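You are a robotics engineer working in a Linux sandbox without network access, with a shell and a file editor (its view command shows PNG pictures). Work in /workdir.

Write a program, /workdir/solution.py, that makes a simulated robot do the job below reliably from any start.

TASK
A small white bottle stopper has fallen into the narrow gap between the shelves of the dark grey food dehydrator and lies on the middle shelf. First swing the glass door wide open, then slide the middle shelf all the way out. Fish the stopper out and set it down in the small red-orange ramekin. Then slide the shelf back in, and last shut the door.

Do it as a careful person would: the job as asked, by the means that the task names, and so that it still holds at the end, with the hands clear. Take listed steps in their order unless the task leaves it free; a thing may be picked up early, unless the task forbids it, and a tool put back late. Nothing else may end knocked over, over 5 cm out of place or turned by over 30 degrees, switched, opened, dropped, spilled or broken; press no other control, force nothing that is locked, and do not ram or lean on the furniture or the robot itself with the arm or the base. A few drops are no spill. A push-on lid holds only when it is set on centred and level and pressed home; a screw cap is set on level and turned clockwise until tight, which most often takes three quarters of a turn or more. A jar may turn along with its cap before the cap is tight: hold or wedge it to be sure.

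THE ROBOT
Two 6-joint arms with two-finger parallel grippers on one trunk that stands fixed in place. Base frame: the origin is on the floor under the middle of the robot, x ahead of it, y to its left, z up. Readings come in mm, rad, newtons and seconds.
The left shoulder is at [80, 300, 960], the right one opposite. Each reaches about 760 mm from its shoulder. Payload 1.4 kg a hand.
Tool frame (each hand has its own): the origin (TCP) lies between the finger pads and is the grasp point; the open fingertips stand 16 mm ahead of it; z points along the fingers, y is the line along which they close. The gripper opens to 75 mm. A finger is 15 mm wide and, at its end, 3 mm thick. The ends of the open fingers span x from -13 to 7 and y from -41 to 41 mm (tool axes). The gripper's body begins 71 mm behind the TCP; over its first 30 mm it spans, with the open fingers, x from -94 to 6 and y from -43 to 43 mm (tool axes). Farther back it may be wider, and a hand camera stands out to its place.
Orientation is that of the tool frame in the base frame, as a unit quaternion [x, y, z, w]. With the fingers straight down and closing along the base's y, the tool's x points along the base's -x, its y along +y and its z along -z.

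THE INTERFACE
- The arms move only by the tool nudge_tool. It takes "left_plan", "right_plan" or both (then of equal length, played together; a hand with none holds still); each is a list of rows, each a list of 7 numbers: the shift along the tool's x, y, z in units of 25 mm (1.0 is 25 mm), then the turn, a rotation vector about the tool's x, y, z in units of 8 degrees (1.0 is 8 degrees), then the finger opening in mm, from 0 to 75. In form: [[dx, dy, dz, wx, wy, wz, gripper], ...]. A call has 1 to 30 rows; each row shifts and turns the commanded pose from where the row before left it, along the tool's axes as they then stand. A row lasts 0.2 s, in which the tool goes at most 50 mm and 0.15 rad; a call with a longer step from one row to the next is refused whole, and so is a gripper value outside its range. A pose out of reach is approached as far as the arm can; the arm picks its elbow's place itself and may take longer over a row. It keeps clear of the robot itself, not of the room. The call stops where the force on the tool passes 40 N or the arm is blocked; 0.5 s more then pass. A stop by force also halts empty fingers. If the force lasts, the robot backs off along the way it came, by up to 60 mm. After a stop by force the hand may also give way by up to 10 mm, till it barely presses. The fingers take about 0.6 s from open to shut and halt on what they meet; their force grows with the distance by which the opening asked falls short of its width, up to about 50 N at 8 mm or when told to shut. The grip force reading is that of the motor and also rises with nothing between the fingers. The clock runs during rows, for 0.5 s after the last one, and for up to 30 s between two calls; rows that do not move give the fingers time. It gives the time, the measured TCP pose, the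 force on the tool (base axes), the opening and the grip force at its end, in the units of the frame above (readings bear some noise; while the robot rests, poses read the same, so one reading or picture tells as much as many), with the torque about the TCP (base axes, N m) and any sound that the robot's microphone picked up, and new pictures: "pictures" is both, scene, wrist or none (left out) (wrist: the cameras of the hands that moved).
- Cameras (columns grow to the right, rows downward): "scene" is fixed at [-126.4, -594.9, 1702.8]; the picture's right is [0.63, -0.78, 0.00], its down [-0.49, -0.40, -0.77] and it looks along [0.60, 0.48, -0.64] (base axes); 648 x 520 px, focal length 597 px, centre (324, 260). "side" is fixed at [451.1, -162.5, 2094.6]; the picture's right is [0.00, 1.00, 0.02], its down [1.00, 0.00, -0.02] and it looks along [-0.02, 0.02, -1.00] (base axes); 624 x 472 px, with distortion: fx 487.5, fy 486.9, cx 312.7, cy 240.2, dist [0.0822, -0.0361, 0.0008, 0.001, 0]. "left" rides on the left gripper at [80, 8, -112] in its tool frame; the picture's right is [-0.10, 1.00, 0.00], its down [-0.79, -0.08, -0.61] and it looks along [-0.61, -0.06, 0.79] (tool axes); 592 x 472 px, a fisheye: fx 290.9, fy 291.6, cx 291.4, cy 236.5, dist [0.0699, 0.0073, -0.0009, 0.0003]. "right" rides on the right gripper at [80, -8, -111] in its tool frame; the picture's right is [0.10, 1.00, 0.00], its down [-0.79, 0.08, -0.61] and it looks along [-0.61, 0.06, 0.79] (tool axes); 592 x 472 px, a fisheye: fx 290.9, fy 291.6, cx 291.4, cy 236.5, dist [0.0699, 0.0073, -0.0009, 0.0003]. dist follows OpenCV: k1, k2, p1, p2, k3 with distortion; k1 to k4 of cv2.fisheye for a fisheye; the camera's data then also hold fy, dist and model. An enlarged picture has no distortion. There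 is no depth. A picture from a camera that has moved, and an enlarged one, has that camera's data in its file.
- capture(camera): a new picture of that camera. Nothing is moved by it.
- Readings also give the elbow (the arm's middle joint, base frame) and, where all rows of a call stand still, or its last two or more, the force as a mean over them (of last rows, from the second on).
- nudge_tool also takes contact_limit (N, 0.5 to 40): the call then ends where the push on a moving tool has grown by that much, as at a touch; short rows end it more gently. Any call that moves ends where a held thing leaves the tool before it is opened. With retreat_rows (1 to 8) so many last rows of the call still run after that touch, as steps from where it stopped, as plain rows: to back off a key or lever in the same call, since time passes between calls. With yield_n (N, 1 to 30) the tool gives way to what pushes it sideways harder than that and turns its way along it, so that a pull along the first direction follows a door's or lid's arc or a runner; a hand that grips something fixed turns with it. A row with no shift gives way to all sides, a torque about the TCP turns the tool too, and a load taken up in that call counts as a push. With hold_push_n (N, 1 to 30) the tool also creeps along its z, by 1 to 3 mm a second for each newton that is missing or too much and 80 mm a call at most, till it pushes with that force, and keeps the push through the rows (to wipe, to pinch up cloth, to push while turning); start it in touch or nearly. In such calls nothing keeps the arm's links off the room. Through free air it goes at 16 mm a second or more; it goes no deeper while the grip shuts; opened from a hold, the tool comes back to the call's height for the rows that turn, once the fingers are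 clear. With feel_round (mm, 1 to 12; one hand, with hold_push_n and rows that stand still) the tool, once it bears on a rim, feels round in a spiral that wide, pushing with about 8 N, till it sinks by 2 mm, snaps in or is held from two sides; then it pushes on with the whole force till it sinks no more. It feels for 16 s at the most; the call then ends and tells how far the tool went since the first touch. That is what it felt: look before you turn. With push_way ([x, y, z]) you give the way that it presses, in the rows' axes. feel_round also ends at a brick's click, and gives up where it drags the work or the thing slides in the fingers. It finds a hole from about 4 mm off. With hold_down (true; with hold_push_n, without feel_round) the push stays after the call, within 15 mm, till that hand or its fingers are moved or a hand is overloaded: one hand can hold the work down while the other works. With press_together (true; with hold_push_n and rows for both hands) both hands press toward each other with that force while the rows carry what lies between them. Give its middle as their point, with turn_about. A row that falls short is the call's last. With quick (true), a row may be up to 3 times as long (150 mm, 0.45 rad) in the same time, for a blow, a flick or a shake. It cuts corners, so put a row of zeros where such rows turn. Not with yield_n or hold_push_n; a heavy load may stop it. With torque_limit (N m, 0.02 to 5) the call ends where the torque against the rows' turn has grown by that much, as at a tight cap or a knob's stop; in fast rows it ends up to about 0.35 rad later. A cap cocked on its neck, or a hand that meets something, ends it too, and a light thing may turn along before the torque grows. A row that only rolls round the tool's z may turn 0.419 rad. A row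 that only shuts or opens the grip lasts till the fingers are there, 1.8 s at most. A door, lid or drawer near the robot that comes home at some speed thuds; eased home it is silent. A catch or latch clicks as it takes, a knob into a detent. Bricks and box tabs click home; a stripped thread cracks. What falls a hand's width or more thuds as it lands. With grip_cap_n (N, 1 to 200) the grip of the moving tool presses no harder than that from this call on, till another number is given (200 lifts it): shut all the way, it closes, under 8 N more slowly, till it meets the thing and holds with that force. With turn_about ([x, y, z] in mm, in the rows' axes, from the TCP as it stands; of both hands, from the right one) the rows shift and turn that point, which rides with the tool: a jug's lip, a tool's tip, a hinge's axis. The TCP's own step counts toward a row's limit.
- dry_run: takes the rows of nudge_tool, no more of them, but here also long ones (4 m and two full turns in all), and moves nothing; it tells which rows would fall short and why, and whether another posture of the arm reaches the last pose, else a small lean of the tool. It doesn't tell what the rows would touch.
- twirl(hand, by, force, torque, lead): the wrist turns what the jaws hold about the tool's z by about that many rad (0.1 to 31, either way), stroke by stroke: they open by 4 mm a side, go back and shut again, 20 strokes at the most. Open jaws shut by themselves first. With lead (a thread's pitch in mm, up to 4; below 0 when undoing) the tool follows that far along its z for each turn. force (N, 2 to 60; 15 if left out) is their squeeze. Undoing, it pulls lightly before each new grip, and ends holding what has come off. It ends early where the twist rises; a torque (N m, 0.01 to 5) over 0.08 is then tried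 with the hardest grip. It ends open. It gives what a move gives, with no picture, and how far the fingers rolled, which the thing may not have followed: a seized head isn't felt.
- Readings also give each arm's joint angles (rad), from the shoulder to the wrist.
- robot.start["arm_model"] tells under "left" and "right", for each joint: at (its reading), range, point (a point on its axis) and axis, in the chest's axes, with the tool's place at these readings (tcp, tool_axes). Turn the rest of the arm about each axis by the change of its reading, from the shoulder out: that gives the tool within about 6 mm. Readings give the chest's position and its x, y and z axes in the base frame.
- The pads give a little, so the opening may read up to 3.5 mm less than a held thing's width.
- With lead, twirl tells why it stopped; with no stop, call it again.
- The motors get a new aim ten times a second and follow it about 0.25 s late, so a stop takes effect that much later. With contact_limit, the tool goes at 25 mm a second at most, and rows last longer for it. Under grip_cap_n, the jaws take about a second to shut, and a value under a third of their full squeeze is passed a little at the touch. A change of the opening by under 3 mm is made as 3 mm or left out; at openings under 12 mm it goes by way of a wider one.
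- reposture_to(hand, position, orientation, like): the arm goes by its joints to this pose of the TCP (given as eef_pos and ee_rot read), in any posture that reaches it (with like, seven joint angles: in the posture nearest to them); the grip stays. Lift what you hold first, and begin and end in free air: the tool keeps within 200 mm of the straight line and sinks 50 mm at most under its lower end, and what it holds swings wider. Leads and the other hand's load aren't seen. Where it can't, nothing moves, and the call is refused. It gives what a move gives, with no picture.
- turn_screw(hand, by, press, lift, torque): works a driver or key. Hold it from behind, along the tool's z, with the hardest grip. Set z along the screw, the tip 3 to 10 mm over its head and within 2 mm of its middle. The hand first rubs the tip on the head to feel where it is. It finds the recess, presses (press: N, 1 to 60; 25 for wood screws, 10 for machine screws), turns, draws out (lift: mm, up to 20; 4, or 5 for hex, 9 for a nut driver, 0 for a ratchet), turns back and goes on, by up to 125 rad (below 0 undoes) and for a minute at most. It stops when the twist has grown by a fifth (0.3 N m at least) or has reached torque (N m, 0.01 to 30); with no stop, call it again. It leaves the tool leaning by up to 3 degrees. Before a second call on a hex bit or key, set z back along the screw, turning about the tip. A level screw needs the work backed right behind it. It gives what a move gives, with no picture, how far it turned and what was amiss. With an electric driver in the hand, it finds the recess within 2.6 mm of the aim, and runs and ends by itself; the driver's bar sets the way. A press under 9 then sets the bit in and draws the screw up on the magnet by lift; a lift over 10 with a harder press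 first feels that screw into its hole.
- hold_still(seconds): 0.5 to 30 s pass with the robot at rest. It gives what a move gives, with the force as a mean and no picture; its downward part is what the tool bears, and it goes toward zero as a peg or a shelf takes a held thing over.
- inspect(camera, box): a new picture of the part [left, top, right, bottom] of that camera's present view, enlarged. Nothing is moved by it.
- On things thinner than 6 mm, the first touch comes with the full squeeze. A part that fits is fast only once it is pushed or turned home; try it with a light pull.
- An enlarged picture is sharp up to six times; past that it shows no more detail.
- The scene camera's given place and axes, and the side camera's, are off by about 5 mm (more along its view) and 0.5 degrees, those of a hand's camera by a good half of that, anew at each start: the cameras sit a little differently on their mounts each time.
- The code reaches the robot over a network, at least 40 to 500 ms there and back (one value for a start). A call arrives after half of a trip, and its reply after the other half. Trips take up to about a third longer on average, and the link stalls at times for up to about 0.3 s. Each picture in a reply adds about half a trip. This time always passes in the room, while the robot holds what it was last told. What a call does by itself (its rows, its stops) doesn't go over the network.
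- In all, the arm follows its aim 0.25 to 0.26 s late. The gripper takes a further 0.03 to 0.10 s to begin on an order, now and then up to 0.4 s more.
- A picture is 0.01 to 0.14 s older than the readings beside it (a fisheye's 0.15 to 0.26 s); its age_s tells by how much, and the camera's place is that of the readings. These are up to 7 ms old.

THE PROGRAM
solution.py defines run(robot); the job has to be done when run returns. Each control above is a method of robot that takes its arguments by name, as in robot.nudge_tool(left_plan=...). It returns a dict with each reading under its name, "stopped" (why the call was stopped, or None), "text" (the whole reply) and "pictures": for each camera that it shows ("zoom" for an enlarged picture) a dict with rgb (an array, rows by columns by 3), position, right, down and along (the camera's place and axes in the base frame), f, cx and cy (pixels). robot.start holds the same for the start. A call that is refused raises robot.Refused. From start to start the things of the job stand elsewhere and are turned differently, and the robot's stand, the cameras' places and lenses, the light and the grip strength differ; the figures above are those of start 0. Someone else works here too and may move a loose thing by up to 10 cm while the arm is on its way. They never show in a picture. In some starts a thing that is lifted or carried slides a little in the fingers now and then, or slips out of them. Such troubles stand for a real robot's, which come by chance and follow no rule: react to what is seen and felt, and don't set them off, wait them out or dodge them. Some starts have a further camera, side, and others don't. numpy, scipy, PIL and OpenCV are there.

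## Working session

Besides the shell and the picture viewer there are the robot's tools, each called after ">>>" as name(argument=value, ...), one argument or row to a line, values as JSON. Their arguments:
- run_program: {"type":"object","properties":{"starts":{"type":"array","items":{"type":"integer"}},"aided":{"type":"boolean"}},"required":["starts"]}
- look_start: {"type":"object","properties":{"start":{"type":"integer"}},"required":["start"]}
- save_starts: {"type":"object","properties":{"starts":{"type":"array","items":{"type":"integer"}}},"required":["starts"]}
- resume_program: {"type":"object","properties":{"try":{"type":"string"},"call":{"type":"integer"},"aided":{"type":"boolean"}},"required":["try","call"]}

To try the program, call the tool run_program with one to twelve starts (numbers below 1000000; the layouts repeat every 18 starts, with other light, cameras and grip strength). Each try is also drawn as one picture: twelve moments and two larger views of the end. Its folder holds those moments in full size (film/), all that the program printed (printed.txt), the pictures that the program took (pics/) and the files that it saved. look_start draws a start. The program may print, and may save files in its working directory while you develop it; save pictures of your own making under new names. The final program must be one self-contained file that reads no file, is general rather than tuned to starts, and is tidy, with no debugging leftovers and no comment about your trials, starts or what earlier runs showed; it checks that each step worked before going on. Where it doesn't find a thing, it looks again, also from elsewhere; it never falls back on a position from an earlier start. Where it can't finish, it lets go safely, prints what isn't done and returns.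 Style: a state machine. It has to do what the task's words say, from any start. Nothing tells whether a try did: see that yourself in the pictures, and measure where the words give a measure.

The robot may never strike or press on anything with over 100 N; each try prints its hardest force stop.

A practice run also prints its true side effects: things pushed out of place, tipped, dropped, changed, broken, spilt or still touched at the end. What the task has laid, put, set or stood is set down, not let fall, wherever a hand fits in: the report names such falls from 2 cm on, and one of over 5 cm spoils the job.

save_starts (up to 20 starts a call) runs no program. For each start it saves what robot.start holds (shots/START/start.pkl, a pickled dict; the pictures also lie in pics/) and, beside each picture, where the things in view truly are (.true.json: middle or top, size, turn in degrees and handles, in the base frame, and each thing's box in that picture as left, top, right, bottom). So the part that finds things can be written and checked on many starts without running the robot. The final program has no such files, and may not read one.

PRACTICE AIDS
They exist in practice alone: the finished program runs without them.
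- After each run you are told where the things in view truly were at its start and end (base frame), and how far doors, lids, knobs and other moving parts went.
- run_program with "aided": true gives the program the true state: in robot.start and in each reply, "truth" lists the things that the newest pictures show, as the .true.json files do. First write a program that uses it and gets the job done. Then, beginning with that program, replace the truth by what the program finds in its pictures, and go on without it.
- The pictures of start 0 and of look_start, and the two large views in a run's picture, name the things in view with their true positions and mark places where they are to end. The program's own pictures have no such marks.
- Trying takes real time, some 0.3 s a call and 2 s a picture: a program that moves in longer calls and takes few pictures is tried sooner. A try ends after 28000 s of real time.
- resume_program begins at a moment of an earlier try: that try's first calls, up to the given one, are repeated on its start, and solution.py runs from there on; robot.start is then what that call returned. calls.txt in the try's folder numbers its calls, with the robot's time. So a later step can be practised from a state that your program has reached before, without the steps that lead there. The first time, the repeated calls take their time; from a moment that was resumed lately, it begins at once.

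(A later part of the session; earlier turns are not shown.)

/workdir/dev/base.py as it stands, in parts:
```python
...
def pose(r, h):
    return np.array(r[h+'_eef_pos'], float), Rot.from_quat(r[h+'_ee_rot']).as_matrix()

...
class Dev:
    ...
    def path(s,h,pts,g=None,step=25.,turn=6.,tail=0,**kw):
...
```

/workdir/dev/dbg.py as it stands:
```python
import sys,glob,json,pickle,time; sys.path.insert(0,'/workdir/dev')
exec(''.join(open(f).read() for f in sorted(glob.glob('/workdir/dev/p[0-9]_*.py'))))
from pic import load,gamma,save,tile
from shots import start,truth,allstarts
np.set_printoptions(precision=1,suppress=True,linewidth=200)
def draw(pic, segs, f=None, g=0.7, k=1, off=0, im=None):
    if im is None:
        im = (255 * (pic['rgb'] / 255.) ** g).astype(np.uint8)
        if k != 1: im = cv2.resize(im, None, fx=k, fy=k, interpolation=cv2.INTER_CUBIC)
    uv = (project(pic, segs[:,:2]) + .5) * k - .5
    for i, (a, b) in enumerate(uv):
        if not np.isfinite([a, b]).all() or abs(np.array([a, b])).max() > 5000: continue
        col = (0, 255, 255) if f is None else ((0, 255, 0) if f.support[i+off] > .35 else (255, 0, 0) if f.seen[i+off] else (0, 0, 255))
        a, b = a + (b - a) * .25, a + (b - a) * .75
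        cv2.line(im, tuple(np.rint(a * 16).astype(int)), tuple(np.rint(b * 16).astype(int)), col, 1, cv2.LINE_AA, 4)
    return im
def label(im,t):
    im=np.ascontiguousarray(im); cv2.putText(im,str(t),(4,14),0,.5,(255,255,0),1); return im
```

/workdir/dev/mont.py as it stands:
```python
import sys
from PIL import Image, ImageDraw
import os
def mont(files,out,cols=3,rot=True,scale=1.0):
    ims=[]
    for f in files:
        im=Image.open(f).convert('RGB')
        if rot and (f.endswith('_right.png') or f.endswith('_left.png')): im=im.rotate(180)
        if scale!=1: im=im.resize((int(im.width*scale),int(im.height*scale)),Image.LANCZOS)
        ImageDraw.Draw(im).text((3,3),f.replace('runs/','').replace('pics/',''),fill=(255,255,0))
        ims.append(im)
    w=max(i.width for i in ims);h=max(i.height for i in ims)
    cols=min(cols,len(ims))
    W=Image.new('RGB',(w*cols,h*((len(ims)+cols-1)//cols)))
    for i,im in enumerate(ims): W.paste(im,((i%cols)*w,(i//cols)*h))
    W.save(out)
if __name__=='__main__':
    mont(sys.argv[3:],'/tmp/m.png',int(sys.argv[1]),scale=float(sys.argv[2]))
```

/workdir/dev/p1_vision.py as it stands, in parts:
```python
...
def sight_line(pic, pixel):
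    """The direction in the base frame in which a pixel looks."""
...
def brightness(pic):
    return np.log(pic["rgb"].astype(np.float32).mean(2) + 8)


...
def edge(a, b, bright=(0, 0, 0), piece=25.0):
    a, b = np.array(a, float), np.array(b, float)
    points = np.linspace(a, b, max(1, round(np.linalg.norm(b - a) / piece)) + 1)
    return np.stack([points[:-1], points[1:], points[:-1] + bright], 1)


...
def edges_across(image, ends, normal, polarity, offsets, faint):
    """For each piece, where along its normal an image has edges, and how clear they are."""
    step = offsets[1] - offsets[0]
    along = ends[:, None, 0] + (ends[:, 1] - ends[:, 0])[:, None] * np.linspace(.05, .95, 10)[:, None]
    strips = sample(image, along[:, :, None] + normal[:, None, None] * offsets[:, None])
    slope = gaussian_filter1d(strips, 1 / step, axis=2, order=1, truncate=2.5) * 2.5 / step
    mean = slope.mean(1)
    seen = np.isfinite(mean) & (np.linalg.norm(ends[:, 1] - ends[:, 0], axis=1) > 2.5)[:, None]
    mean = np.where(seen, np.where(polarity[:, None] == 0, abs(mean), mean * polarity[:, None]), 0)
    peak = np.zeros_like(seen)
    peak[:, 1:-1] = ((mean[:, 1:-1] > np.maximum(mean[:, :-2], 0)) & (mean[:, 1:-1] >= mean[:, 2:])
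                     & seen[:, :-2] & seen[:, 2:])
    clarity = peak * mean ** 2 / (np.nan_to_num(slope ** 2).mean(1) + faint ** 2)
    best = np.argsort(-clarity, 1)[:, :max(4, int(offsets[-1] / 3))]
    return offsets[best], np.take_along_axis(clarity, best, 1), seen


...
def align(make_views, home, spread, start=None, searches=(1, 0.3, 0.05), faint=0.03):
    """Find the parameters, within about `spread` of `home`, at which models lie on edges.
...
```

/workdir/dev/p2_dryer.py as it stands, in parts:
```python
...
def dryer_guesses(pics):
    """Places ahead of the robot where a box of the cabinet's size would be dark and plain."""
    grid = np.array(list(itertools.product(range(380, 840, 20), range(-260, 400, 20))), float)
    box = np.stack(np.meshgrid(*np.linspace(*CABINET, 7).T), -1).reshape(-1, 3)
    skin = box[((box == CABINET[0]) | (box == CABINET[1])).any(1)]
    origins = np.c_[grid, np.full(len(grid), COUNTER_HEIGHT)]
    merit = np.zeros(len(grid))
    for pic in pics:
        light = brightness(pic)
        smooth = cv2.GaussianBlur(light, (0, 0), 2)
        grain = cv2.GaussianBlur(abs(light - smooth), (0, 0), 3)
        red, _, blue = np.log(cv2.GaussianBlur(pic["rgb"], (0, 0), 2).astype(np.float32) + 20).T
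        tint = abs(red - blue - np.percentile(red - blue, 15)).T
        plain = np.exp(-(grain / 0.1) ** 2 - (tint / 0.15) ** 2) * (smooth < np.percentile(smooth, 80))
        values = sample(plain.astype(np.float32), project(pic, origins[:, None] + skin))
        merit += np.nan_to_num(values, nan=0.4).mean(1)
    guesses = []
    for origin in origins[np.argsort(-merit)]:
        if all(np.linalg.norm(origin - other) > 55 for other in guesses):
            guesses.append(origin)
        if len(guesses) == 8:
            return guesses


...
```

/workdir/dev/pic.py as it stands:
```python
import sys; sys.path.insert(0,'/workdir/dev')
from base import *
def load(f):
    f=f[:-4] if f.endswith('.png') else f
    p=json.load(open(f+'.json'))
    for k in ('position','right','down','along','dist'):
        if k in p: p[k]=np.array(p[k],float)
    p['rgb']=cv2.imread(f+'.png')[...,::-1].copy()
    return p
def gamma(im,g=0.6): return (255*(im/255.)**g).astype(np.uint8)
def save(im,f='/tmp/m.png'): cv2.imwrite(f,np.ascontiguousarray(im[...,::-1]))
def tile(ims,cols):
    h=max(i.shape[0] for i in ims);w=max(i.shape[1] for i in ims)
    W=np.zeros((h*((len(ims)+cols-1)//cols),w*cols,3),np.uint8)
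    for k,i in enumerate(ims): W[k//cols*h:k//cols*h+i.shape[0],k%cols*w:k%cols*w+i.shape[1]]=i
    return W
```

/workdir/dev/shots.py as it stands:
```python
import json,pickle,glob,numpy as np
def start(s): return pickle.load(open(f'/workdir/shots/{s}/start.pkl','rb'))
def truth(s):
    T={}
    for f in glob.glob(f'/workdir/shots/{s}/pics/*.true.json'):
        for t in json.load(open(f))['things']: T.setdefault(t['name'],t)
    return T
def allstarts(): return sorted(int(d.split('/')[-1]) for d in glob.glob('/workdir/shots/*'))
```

```bash
cd /workdir; python3 dev/mont.py 3 1 shots/{0,1,3,7,16,17}/pics/000_right.png; cat shots/0/pics/000_right.json; python3 -c "
import sys; sys.path.insert(0,'dev')
from shots import *
from base import *
np.set_printoptions(precision=3)
for s in (0,1,2,3):
    st=start(s);p,R=pose(st,'right');P=st['pictures']['right']
    print(R.T@(P['position']-p),R.T@P['right'],R.T@P['along'],P['f'],P['cx'],P['dist'],P['along'])
"
```

```text
{"position": [227.2, -308.3, 994.0], "right": [-0.0973, 0.9953, 0.0039], "down": [0.781, 0.0739, 0.6202], "along": [0.6169, 0.0635, -0.7845], "f": 290.9, "cx": 291.4, "cy": 236.5, "fy": 291.6, "dist": [0.0699, 0.0073, -0.0009, 0.0003], "model": "fisheye", "age_s": 0.173}[  79.836   -7.979 -110.392] [0.095 0.996 0.001] [-0.611  0.058  0.79 ] 290.9 291.4 [ 0.07   0.007 -0.001  0.   ] [ 0.617  0.064 -0.784]
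[  79.211   -8.062 -110.469] [ 0.098  0.995 -0.002] [-0.61   0.061  0.79 ] 290.9 291.4 [ 0.07   0.007 -0.001  0.   ] [ 0.612  0.07  -0.787]
[  79.297   -7.683 -109.807] [ 0.096  0.995 -0.   ] [-0.608  0.059  0.791] 290.9 291.4 [ 0.07   0.007 -0.001  0.   ] [ 0.61   0.065 -0.79 ]
[  80.579   -7.364 -110.544] [ 0.1    0.995 -0.001] [-0.609  0.062  0.791] 290.9 291.4 [ 0.07   0.007 -0.001  0.   ] [ 0.625  0.049 -0.779]
```

View /tmp/m.png

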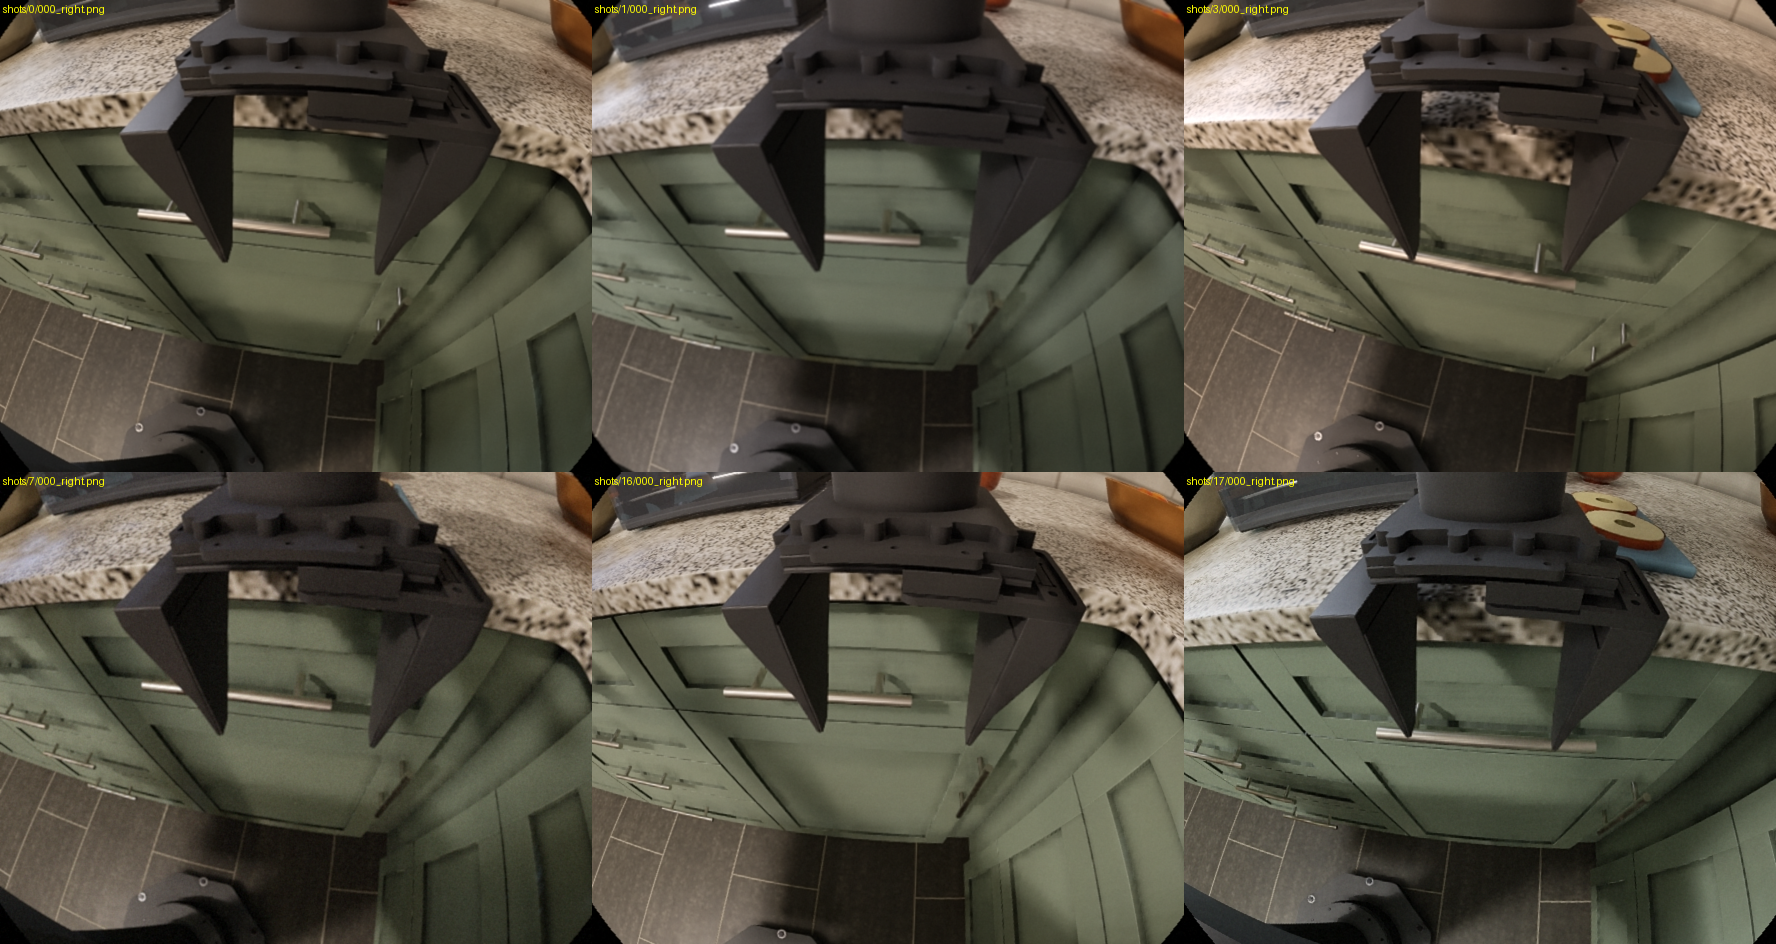

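```bash
cd /workdir; cat > /tmp/d.py <<'E'
exec(open('/workdir/dev/dbg.py').read())
from base import pose
ims=[]
def fedges(g):
    out=[]
    for s in(-1,1):
        out.append(edge([-9,s*g/2,16],[-52,s*g/2,-30],[0,-s,0],8))
        out.append(edge([7,s*(g/2+3),16],[7,s*(g/2+26),-50],[0,s,0],8))
        out.append(edge([7,s*g/2,16],[7,s*g/2,-50],[0,0,0],8))
        out.append(edge([7,s*g/2,16],[-9,s*g/2,16],[0,0,1],8))
    return np.concatenate(out)
for s in (0,16):
    st=start(s);p,R=pose(st,'right');P=st['pictures']['right']
    im=draw(P,fedges(75)@R.T+p,k=4,g=.5)
    ims.append(im[::-1,::-1][300:1200,400:2100])
save(tile(ims,1))
E
python3 /tmp/d.py
```

```text
(no output)
```

View /tmp/m.png

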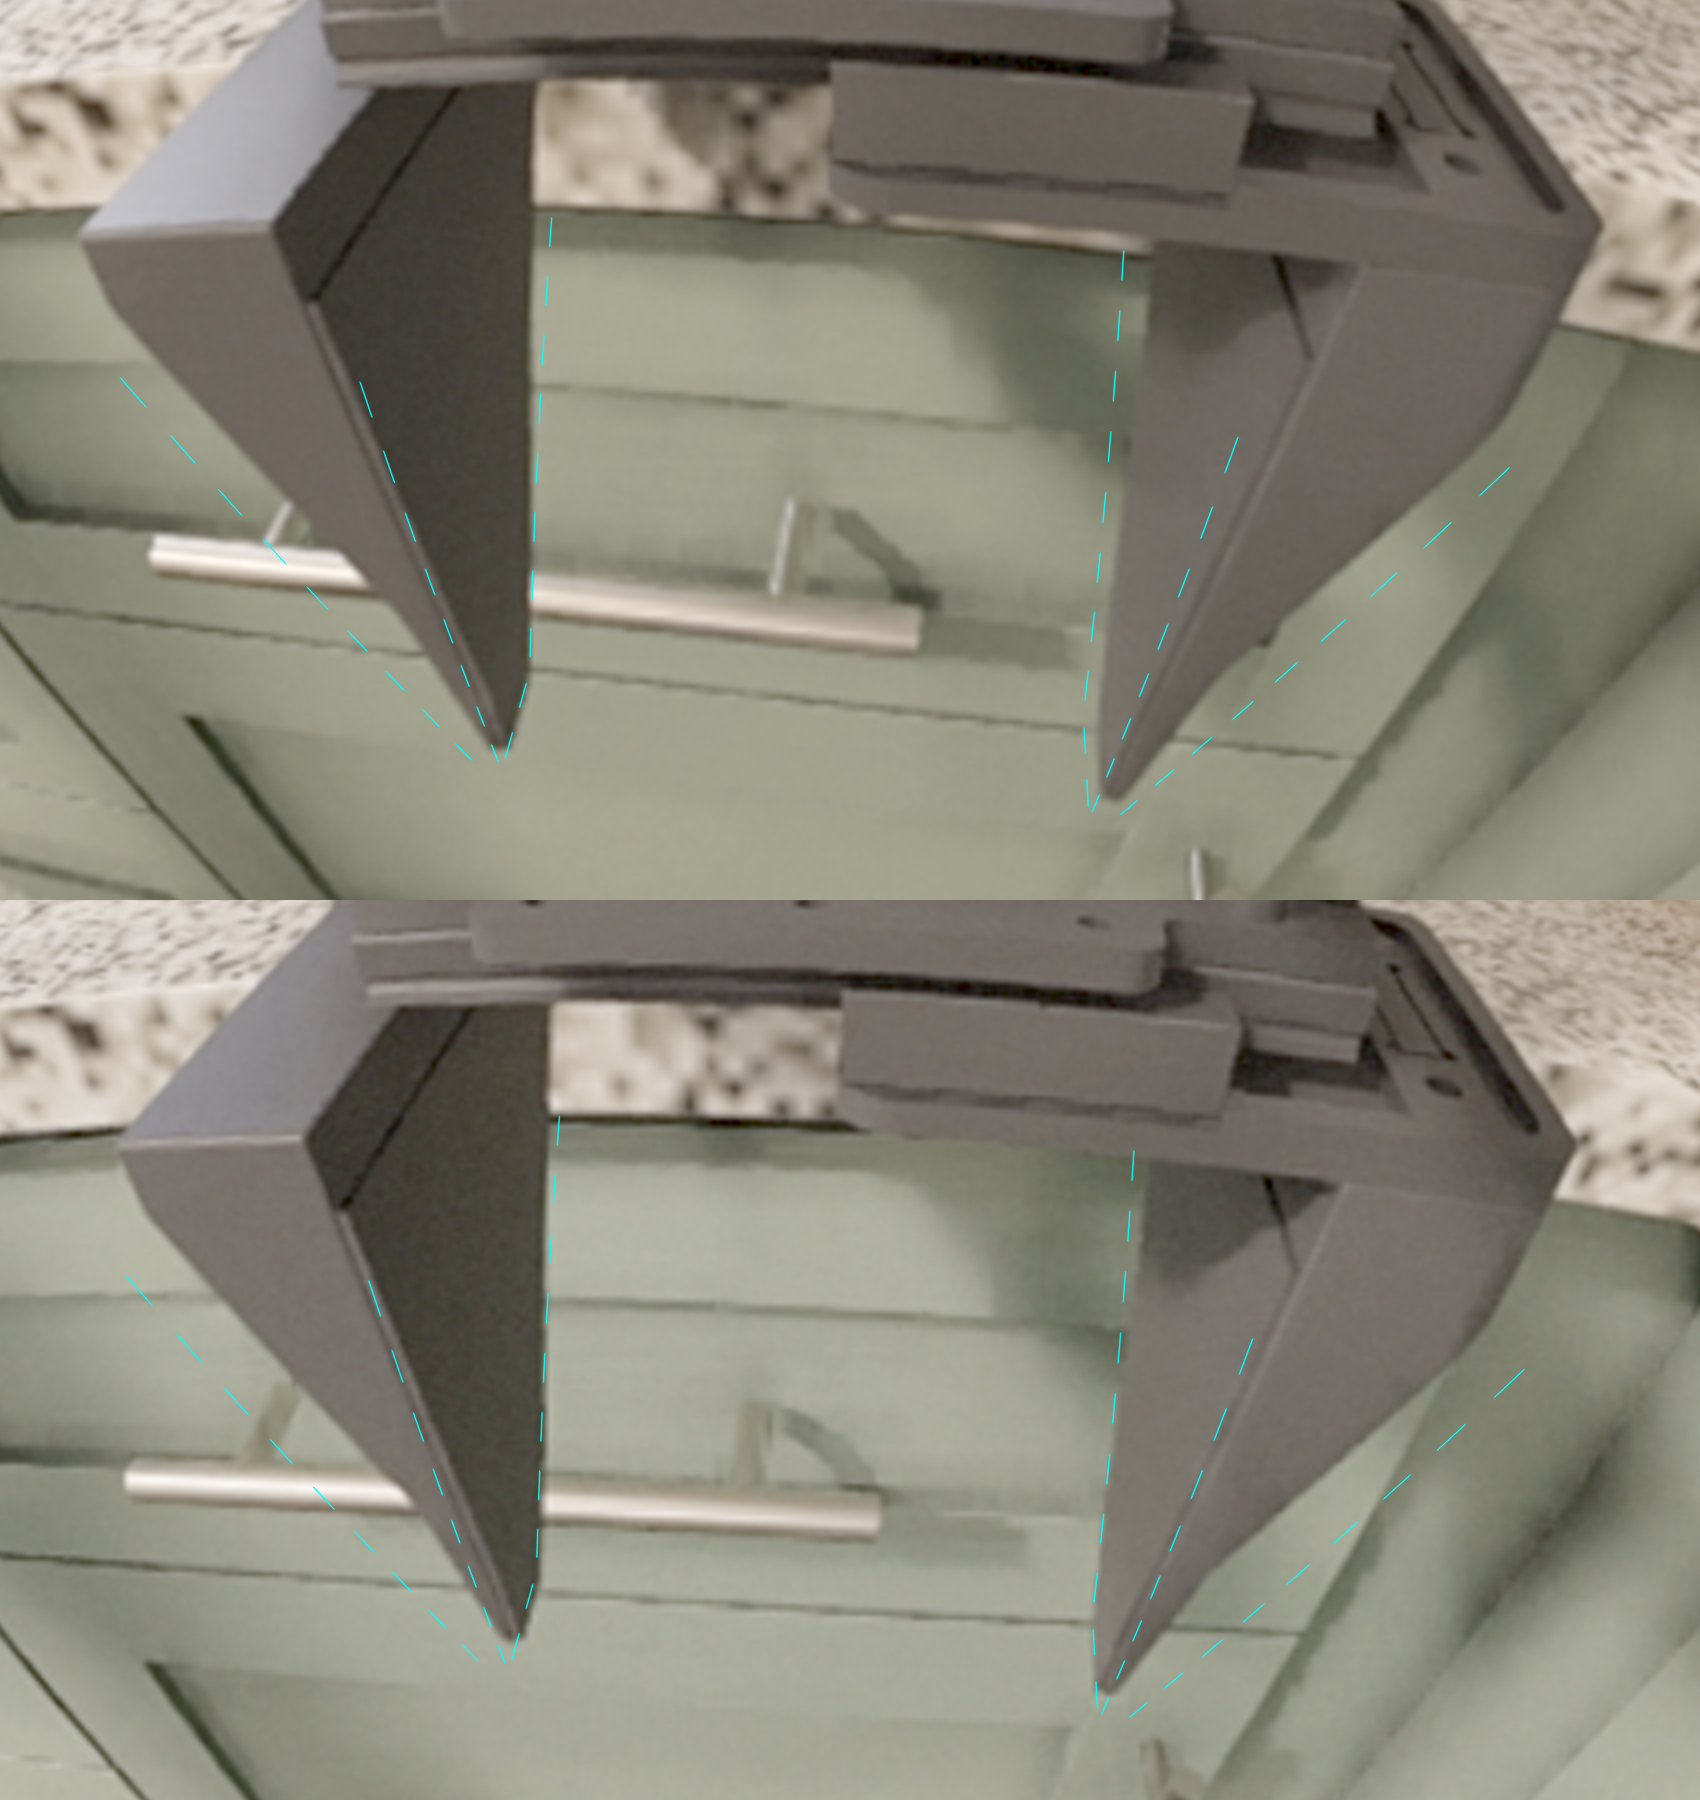

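```bash
cd /workdir; cat > /tmp/d.py <<'E'
exec(open('/workdir/dev/dbg.py').read())
from base import pose
st=start(16);p,R=pose(st,'right');P=st['pictures']['right']
def bp(u,v,axis,val):
    u,v=591-((u+400+.5)/4-.5),471-((v-900+300+.5)/4-.5)
    d=R.T@sight_line(P,(u,v));c=R.T@(P['position']-p)
    return c+d*(val-c[axis])/d[axis]
for q in((165,1225),(490,1620),(515,1640),(1105,1693),(1130,1675),(1215,1565),(1455,1365),(560,1005),(830,1010),(345,1210),(1295,1275)): print(q,bp(*q,0,7))
for q in((549,1020),(539,1580)): print(q,bp(*q,1,37.5))
for q in((1145,1170),(1094,1640)): print(q,bp(*q,1,-37.5))
E
python3 /tmp/d.py
```

```text
(165, 1225) [  7.   55.9 -54. ]
(490, 1620) [ 7.  37.3  4.2]
(515, 1640) [ 7.  34.9  8.2]
(1105, 1693) [  7.  -36.9   9. ]
(1130, 1675) [  7.  -38.9   4.5]
(1215, 1565) [  7.  -42.8 -17.5]
(1455, 1365) [  7.  -56.3 -47.7]
(560, 1005) [  7.   16.5 -73.6]
(830, 1010) [  7.   -2.  -73.7]
(345, 1210) [  7.   37.6 -55.6]
(1295, 1275) [  7.  -39.1 -55. ]
(549, 1020) [-52.4  37.5 -41.7]
(539, 1580) [-9.1 37.5 18.2]
(1145, 1170) [-42.3 -37.5 -31.1]
(1094, 1640) [ -5.  -37.5  15.7]
```

```bash
cd /workdir; cat > /tmp/d.py <<'E'
exec(open('/workdir/dev/dbg.py').read())
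from base import pose
np.set_printoptions(precision=2)
D=[]
for s in allstarts():
    st=start(s);p,R=pose(st,'right');P=st['pictures']['right']
    D.append((s,P,brightness(P),p,R,st['right_opening']))
def fedges(m,g):
    out=[]
    for s in(-1,1):
        h=g/2+m[5]
        out.append(edge([m[0],s*h,14],[m[1],s*h,-28],[0,-s,0],7.5))
        out.append(edge([7,s*(h+m[2]),4],[7,s*(h+m[3]),-16],[0,s,0],5))
    out.append(edge([7,0,m[4]],[7,15,m[4]],[0,0,1],5))
    return np.concatenate(out)
m=np.array([-9,-43,1.6,6,-73.6,0]);X=np.zeros((len(D),3))
for it in range(4):
    Q=[]
    for i,(s,P,im,p,R,g) in enumerate(D):
        f=align(lambda x:[(P,im,lambda x:(fedges(m,g)+x)@R.T+p)],[0,0,0],[3,3,3])
        X[i]=f.x;Q.append(f.quality)
    print('mean',X.mean(0),'sd',X.std(0),'q',np.mean(Q),np.min(Q),f.sigma)
    Y=X-X.mean(0)
    f=align(lambda x:[(P,im,lambda x,i=i,p=p,R=R,g=g:(fedges(x,g)+Y[i])@R.T+p) for i,(s,P,im,p,R,g) in enumerate(D) if i%3==it%3],m,[2,3,1,1,1,.01],searches=(.7,.1))
    m=f.x;print(m,f.quality)
print(np.abs(X).max(0),[D[i][0] for i in np.argsort(Q)[:5]])
ims=[]
for i in np.argsort(Q)[:2]:
    s,P,im,p,R,g=D[i]
    ims.append(draw(P,(fedges(m,g)+Y[i])@R.T+p,k=3,g=.5)[::-1,::-1][200:900,300:1600])
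save(tile(ims,1))
E
time python3 /tmp/d.py
```

```text
mean [ 3.04 -0.57 -1.43] sd [2.39 1.84 2.52] q 0.7113306567015253 0.4740993761850959 [0.26 0.15 0.22]
[ -8.19 -38.34   4.19   8.46 -73.51   0.01] 0.6576380515280479
mean [ 0.36 -0.48 -1.53] sd [2.63 1.93 2.79] q 0.7927336585909557 0.6497496352644367 [0.26 0.14 0.22]
[ -8.06 -38.56   4.26   8.56 -74.88   0.01] 0.6667469712302156
mean [ 0.12 -0.37 -0.4 ] sd [2.65 1.94 2.67] q 0.7673191850968303 0.5965901235656552 [0.27 0.15 0.23]
[ -8.18 -38.44   4.28   8.59 -73.34   0.02] 0.6738739416165183
mean [ 0.24 -0.47 -1.6 ] sd [2.63 1.93 2.77] q 0.7887277022961526 0.6476713961554655 [0.26 0.14 0.22]
[ -8.15 -38.46   4.3    8.56 -74.83   0.03] 0.666358186652862
[6.69 5.26 8.66] [76, 49, 94, 58, 40]
real	0m10.881s
user	0m11.614s
sys	0m0.849s
```

View /tmp/m.png

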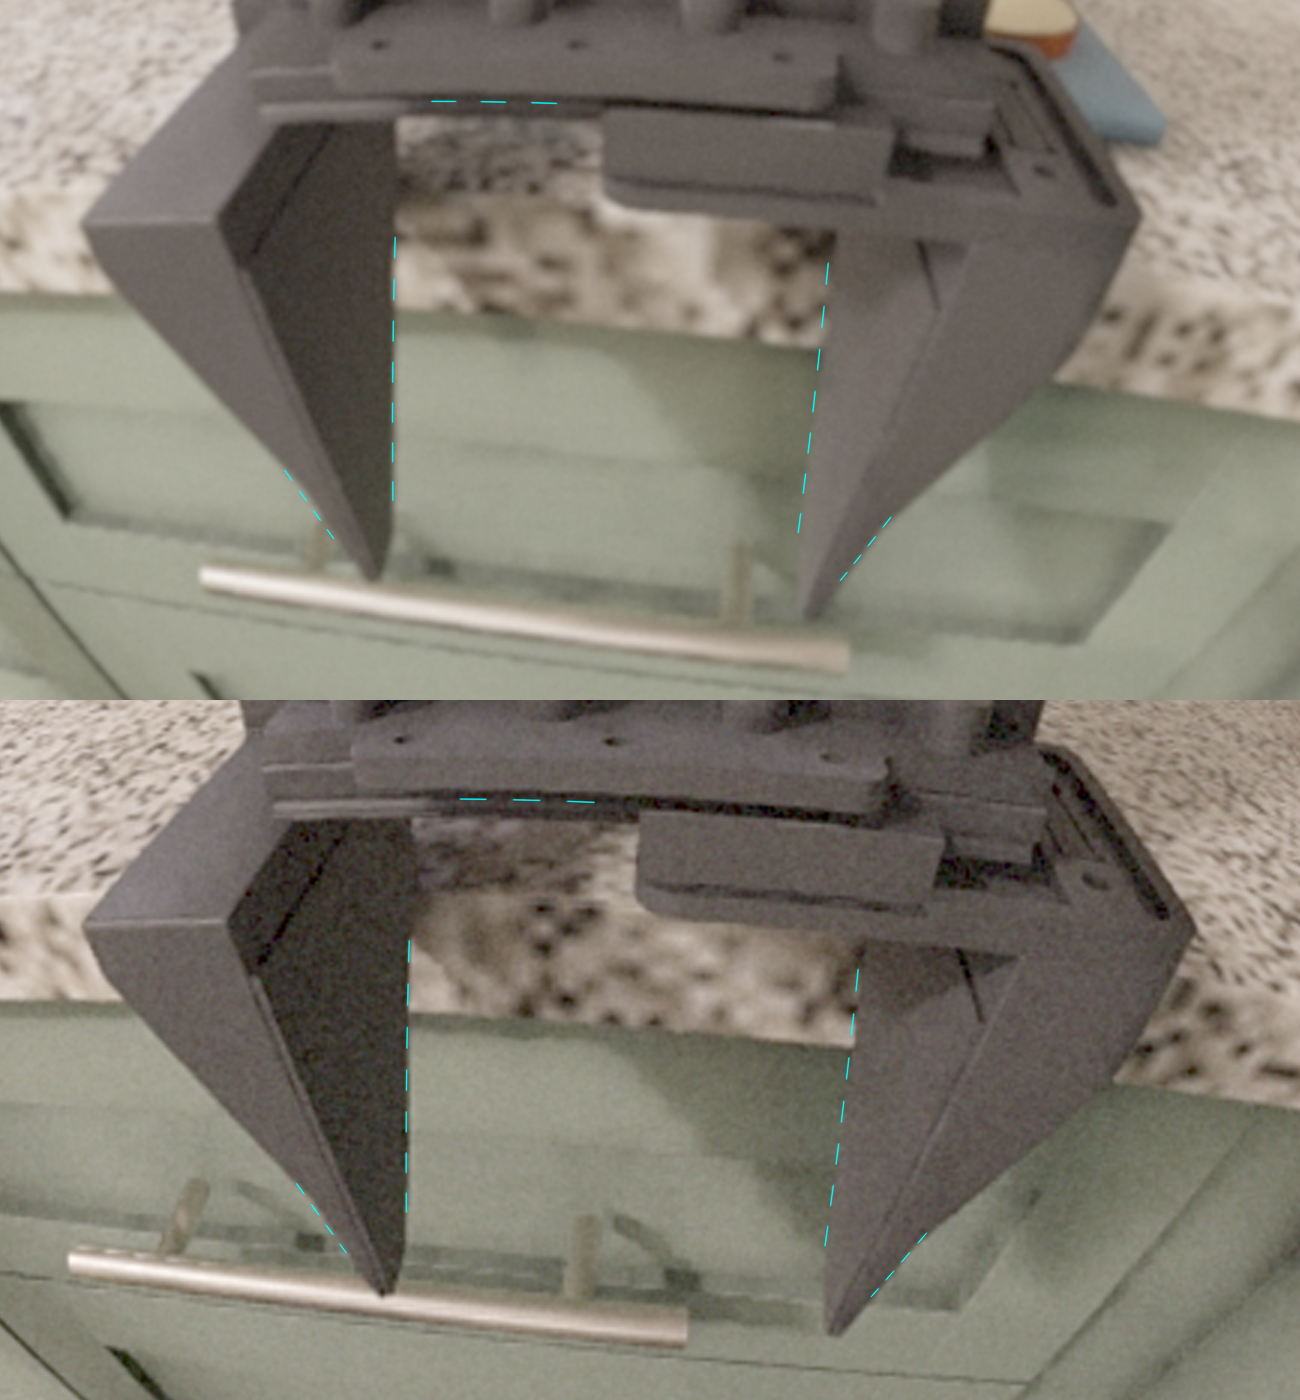

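```bash
cd /workdir; python3 - <<'E'
s=open('dev/p1_vision.py').read()
s=s.replace("""    return np.log(pic["rgb"].astype(np.float32).mean(2) + 8)""","""    return pic["rgb"].astype(np.float32).mean(2) + 8""")
s=s.replace("""    clarity = peak * mean ** 2 / (np.nan_to_num(slope ** 2).mean(1) + faint ** 2)
""","""    unrest = (slope ** 2).mean(1) + (faint * strips.mean(1)) ** 2
    clarity = np.where(peak, mean ** 2 / unrest, 0)
""")
open('dev/p1_vision.py','w').write(s)
s=open('dev/p2_dryer.py').read()
s=s.replace("light = brightness(pic)","light = np.log(brightness(pic))")
open('dev/p2_dryer.py','w').write(s)
E
cat > /tmp/d.py <<'E'
exec(open('/workdir/dev/dbg.py').read())
from base import pose
np.set_printoptions(precision=2)
D=[]
for s in allstarts():
    st=start(s);p,R=pose(st,'right');P=st['pictures']['right']
    D.append((s,P,brightness(P),p,R,st['right_opening']))
def fedges(m,g):
    out=[];h=37.5
    out.append(edge([m[0],h,14],[m[1],h,-28],[0,-1,0],7.5))
    out.append(edge([m[2],-h,14],[m[3],-h,-28],[0,1,0],7.5))
    out.append(edge([7,h+m[4],8],[7,h+m[5],-45],[0,1,0],5))
    out.append(edge([7,-h-m[6],8],[7,-h-m[7],-14],[0,-1,0],4))
    out.append(edge([7,-h-m[8],-22],[7,-h-m[9],-45],[0,-1,0],4))
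    return np.concatenate(out)
m=np.array([-9,-40,-8,-38,1,17,1.5,6,8,18.5]);X=np.zeros((len(D),3))
for it in range(7):
    Q=[]
    for i,(s,P,im,p,R,g) in enumerate(D):
        f=align(lambda x:[(P,im,lambda x:(fedges(m,g)+x)@R.T+p)],[0,0,0],[3,3,3])
        X[i]=f.x;Q.append(f.quality)
    print('mean',X.mean(0),'sd',X.std(0),'q',np.mean(Q),np.min(Q),f.sigma)
    Y=X-X.mean(0)
    f=align(lambda x:[(P,im,lambda x,i=i,p=p,R=R,g=g:(fedges(x,g)+Y[i])@R.T+p) for i,(s,P,im,p,R,g) in enumerate(D) if i%3==it%3],m,[3,3,3,3,1,1,1,1,1,1],searches=(.7,.1))
    m=f.x;print(m,f.quality)
print(np.abs(X).max(0),[D[i][0] for i in np.argsort(Q)[:5]])
ims=[]
for i in np.argsort(Q)[:2]:
    s,P,im,p,R,g=D[i]
    ims.append(draw(P,(fedges(m,g)+X[i])@R.T+p,k=3,g=.5)[::-1,::-1][200:900,300:1600])
save(tile(ims,1))
E
time python3 /tmp/d.py
```

```text
mean [ 2.38 -0.5   0.89] sd [2.58 1.91 2.7 ] q 0.6614623350785553 0.5187867654303322 [0.26 0.14 0.79]
[ -9.63 -39.08  -5.22 -33.33  -0.68  20.78   4.23   8.32  12.06  21.72] 0.7420769105529422
mean [-0.04  0.02  0.06] sd [2.64 1.93 2.73] q 0.776055916866406 0.6518704717706858 [0.26 0.12 0.74]
[ -9.53 -39.09  -5.76 -33.63  -1.14  20.93   4.22   8.28  12.04  21.7 ] 0.7731176540133421
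mean [ 0.   -0.   -0.01] sd [2.64 1.93 2.73] q 0.7781781498579505 0.651569029311633 [0.26 0.12 0.74]
[ -9.84 -39.    -5.59 -33.53  -1.26  21.03   4.24   8.3   12.02  21.64] 0.7975998833593915
mean [ 0.01 -0.   -0.02] sd [2.64 1.93 2.73] q 0.7781767688249456 0.6444251639138526 [0.26 0.11 0.74]Traceback (most recent call last):
  File "/tmp/d.py", line 24, in <module>
    f=align(lambda x:[(P,im,lambda x,i=i,p=p,R=R,g=g:(fedges(x,g)+Y[i])@R.T+p) for i,(s,P,im,p,R,g) in enumerate(D) if i%3==it%3],m,[3,3,3,3,1,1,1,1,1,1],searches=(.7,.1))
  File "<string>", line 201, in align
  File "<string>", line 156, in align_once
ValueError: operands could not be broadcast together with shapes (38,3,2) (37,3,2) 

real	0m13.320s
user	0m14.273s
sys	0m0.898s
```

View /tmp/m.png

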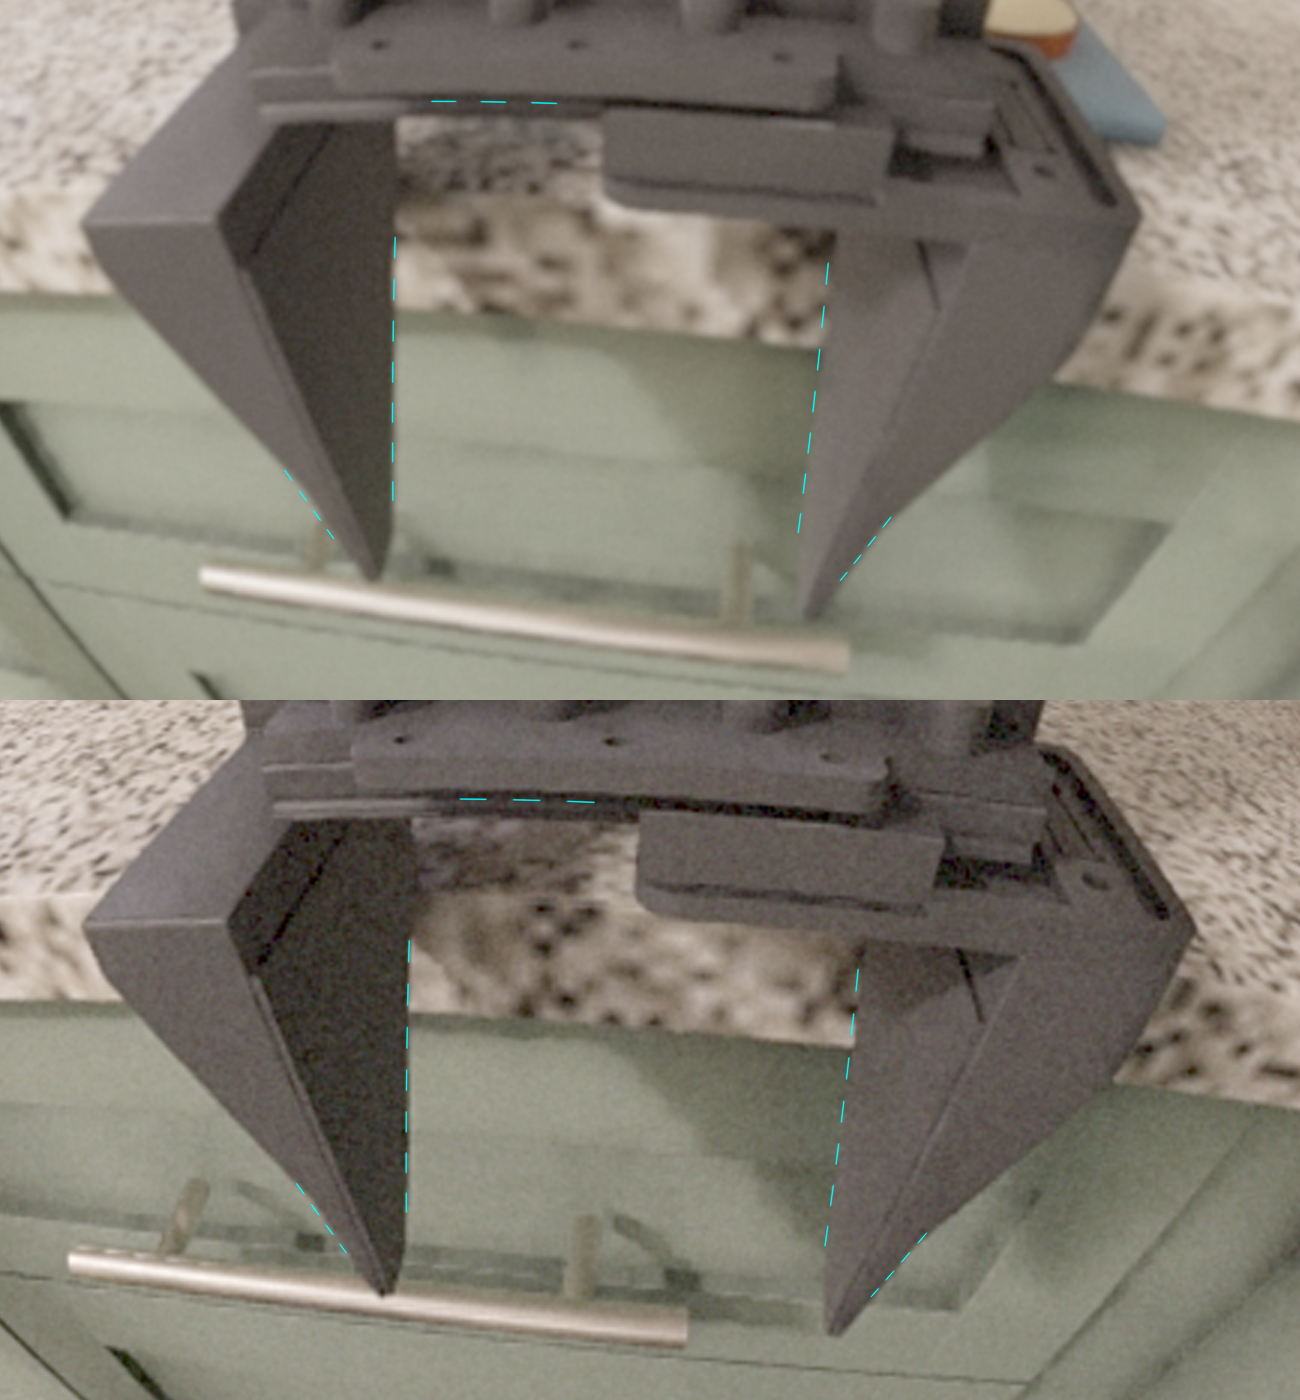

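```bash
cd /workdir; python3 - <<'E'
s=open('/tmp/d.py').read()
s=s.replace("[0,-1,0],7.5))","[0,-1,0],8.5))").replace("[0,1,0],7.5))","[0,1,0],8.4))").replace("[0,1,0],5))","[0,1,0],5.75))").replace("[0,-1,0],4))","[0,-1,0],4.7))")
s=s.replace("    return np.concatenate(out)","    out.append(edge([0,2,m[10]],[0,14,m[10]],[0,0,1],3))\n    return np.concatenate(out)")
s=s.replace("m=np.array([-9,-40,-8,-38,1,17,1.5,6,8,18.5])","m=np.array([-9.7,-39,-5.6,-33.5,-1.2,21,4.2,8.3,12,21.6,-68.5])").replace("[3,3,3,3,1,1,1,1,1,1]","[3,3,3,3,1,1,1,1,1,1,1]").replace("range(7)","range(5)")
open('/tmp/d.py','w').write(s)
E
time python3 /tmp/d.py
```

```text
mean [ 0.32 -0.07 -1.14] sd [2.63 1.92 2.79] q 0.7437822304659519 0.6435487970211922 [0.18 0.12 0.22]
[ -9.68 -39.    -5.81 -33.29  -1.28  20.98   4.23   8.3   12.08  21.69 -69.55] 0.7609181362298757
mean [ 0.02  0.   -0.1 ] sd [2.67 1.93 2.85] q 0.7777758718695452 0.6700236862049949 [0.18 0.12 0.22]
[ -9.45 -39.06  -5.68 -33.6   -1.34  20.99   4.25   8.27  12.03  21.7  -71.75] 0.7804561220566473
mean [-0.01 -0.    0.04] sd [2.66 1.94 2.83] q 0.7815045080319686 0.6760019883227665 [0.17 0.12 0.2 ]
[ -9.76 -39.    -5.61 -33.37  -1.41  21.08   4.25   8.28  12.01  21.63 -71.71] 0.7897083617527719
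mean [-0.   -0.01  0.  ] sd [2.66 1.94 2.83] q 0.7818130018476431 0.6678442732124769 [0.18 0.12 0.2 ]
[ -9.7  -39.05  -6.05 -33.38  -1.28  20.98   4.21   8.29  12.05  21.69 -71.72] 0.7747777710269408
mean [-0.  0.  0.] sd [2.66 1.94 2.82] q 0.7826145152256064 0.671088218121617 [0.17 0.12 0.2 ]
[ -9.48 -39.1   -5.74 -33.68  -1.33  20.99   4.23   8.28  12.03  21.7  -71.71] 0.7828857205445489
[7.07 4.85 7.27] [12, 3, 22, 76, 47]
real	0m17.986s
user	0m19.811s
sys	0m1.405s
```

View /tmp/m.png

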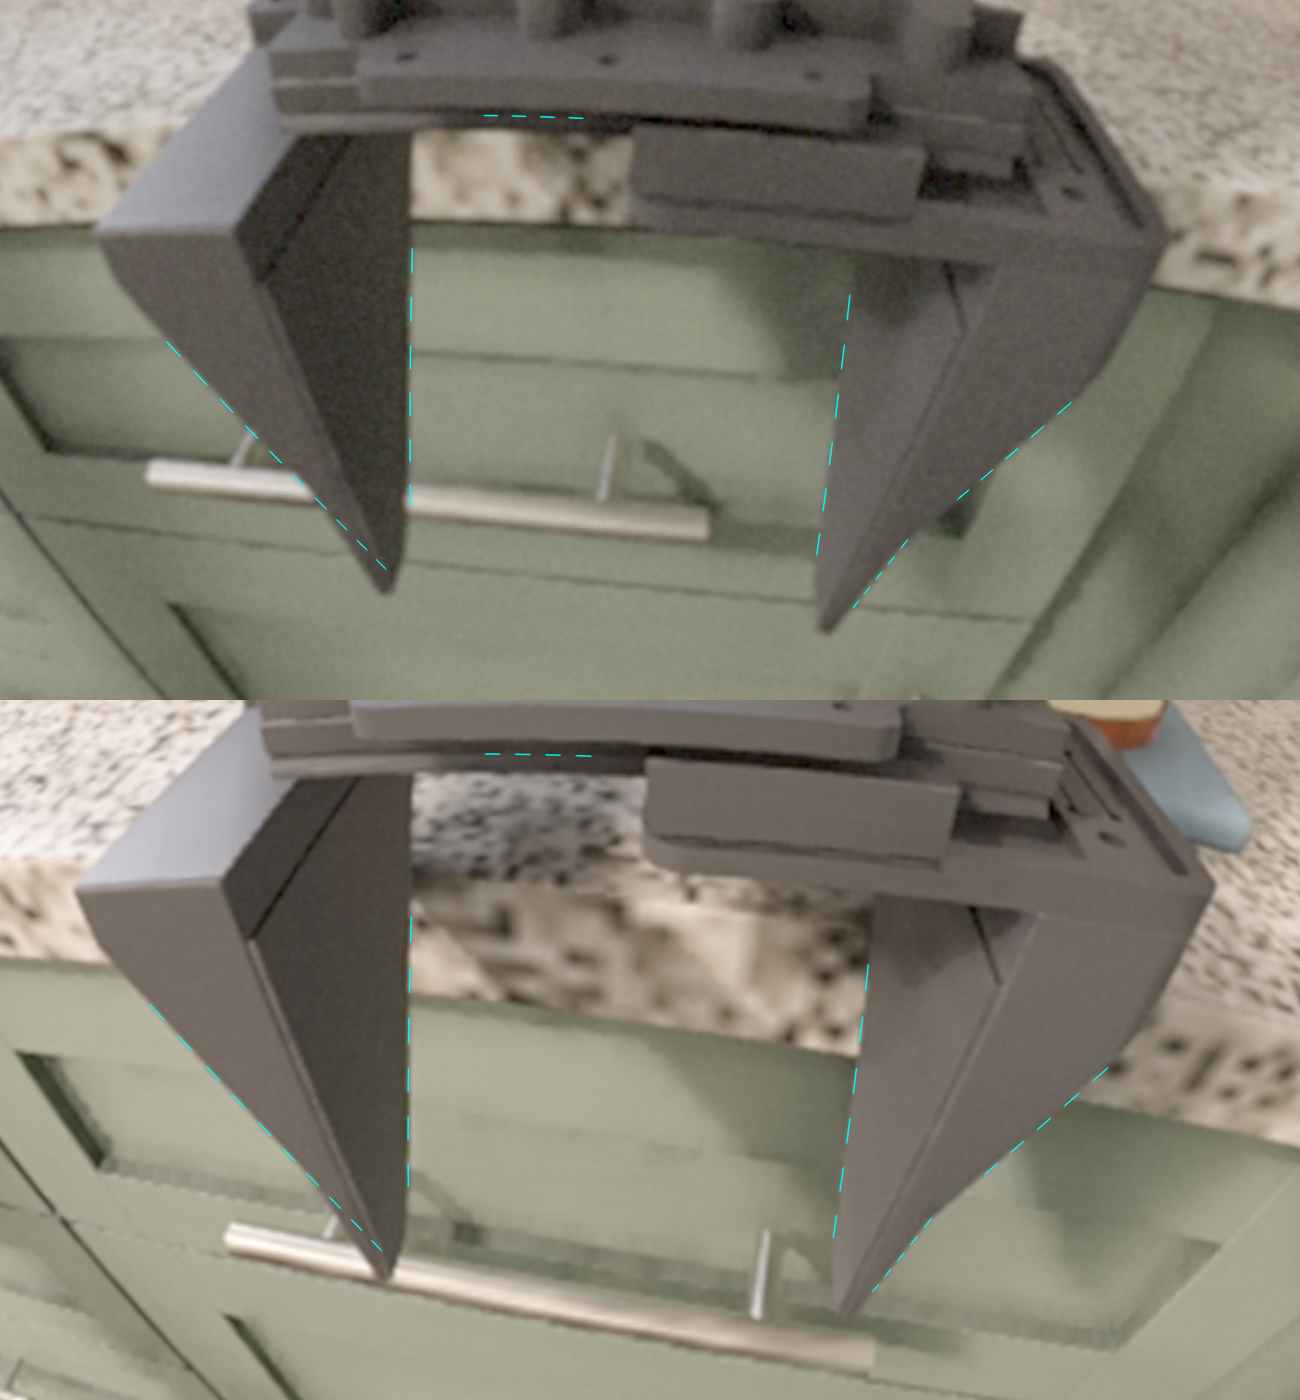

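```bash
cd /workdir; python3 - <<'E'
s=open('/tmp/d.py').read()
a=s.index("def fedges");b=s.index("for it in")
s=s[:a]+'''def fedges(m,g):
    out=[];h=37.5
    for s in(-1,1):
        out.append(edge([m[0],s*h,14],[m[1],s*h,-28],[0,-s,0],8.4))
        out.append(edge([7,s*(h+m[2]),6],[7,s*(h+m[3]),-14],[0,s,0],3.5))
        out.append(edge([7,s*(h+m[4]),-22],[7,s*(h+m[5]),-45],[0,s,0],3.6))
    return np.concatenate(out)
m=np.array([-8,-37,3,7.5,10.5,21.4]);X=np.zeros((len(D),3))
'''+s[b:]
s=s.replace("[3,3,3,3,1,1,1,1,1,1,1]","[3,3,1,1,1,1]")
open('/tmp/d.py','w').write(s)
E
time python3 /tmp/d.py
```

```text
mean [ 0.56 -0.51  0.05] sd [2.62 1.93 2.69] q 0.7667147928056434 0.658417947117939 [0.27 0.12 0.76]
[ -8.74 -39.02   4.21   8.02  11.75  21.37] 0.6807174355822088
mean [ 0.25 -0.42 -1.04] sd [2.64 1.93 2.7 ] q 0.8290461739991324 0.7127705751462861 [0.27 0.12 0.81]
[ -8.69 -39.05   4.2    8.02  11.75  21.33] 0.688253159573527
mean [ 0.25 -0.42 -1.01] sd [2.64 1.93 2.7 ] q 0.8284812826926706 0.7136284767266899 [0.27 0.12 0.82]
[ -8.77 -39.06   4.16   8.05  11.76  21.33] 0.7022042005318203
mean [ 0.27 -0.42 -1.06] sd [2.64 1.93 2.7 ] q 0.8283471844365331 0.7107921797591787 [0.27 0.12 0.82]
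[ -8.76 -38.99   4.17   8.04  11.76  21.34] 0.6849362681811345
mean [ 0.26 -0.42 -1.03] sd [2.64 1.93 2.7 ] q 0.8296297234250315 0.7112992453267141 [0.27 0.12 0.82]
[ -8.68 -39.07   4.19   8.02  11.76  21.32] 0.6879845005038314
[6.89 5.29 8.19] [3, 47, 57, 67, 21]
real	0m17.251s
user	0m19.263s
sys	0m0.829s
```

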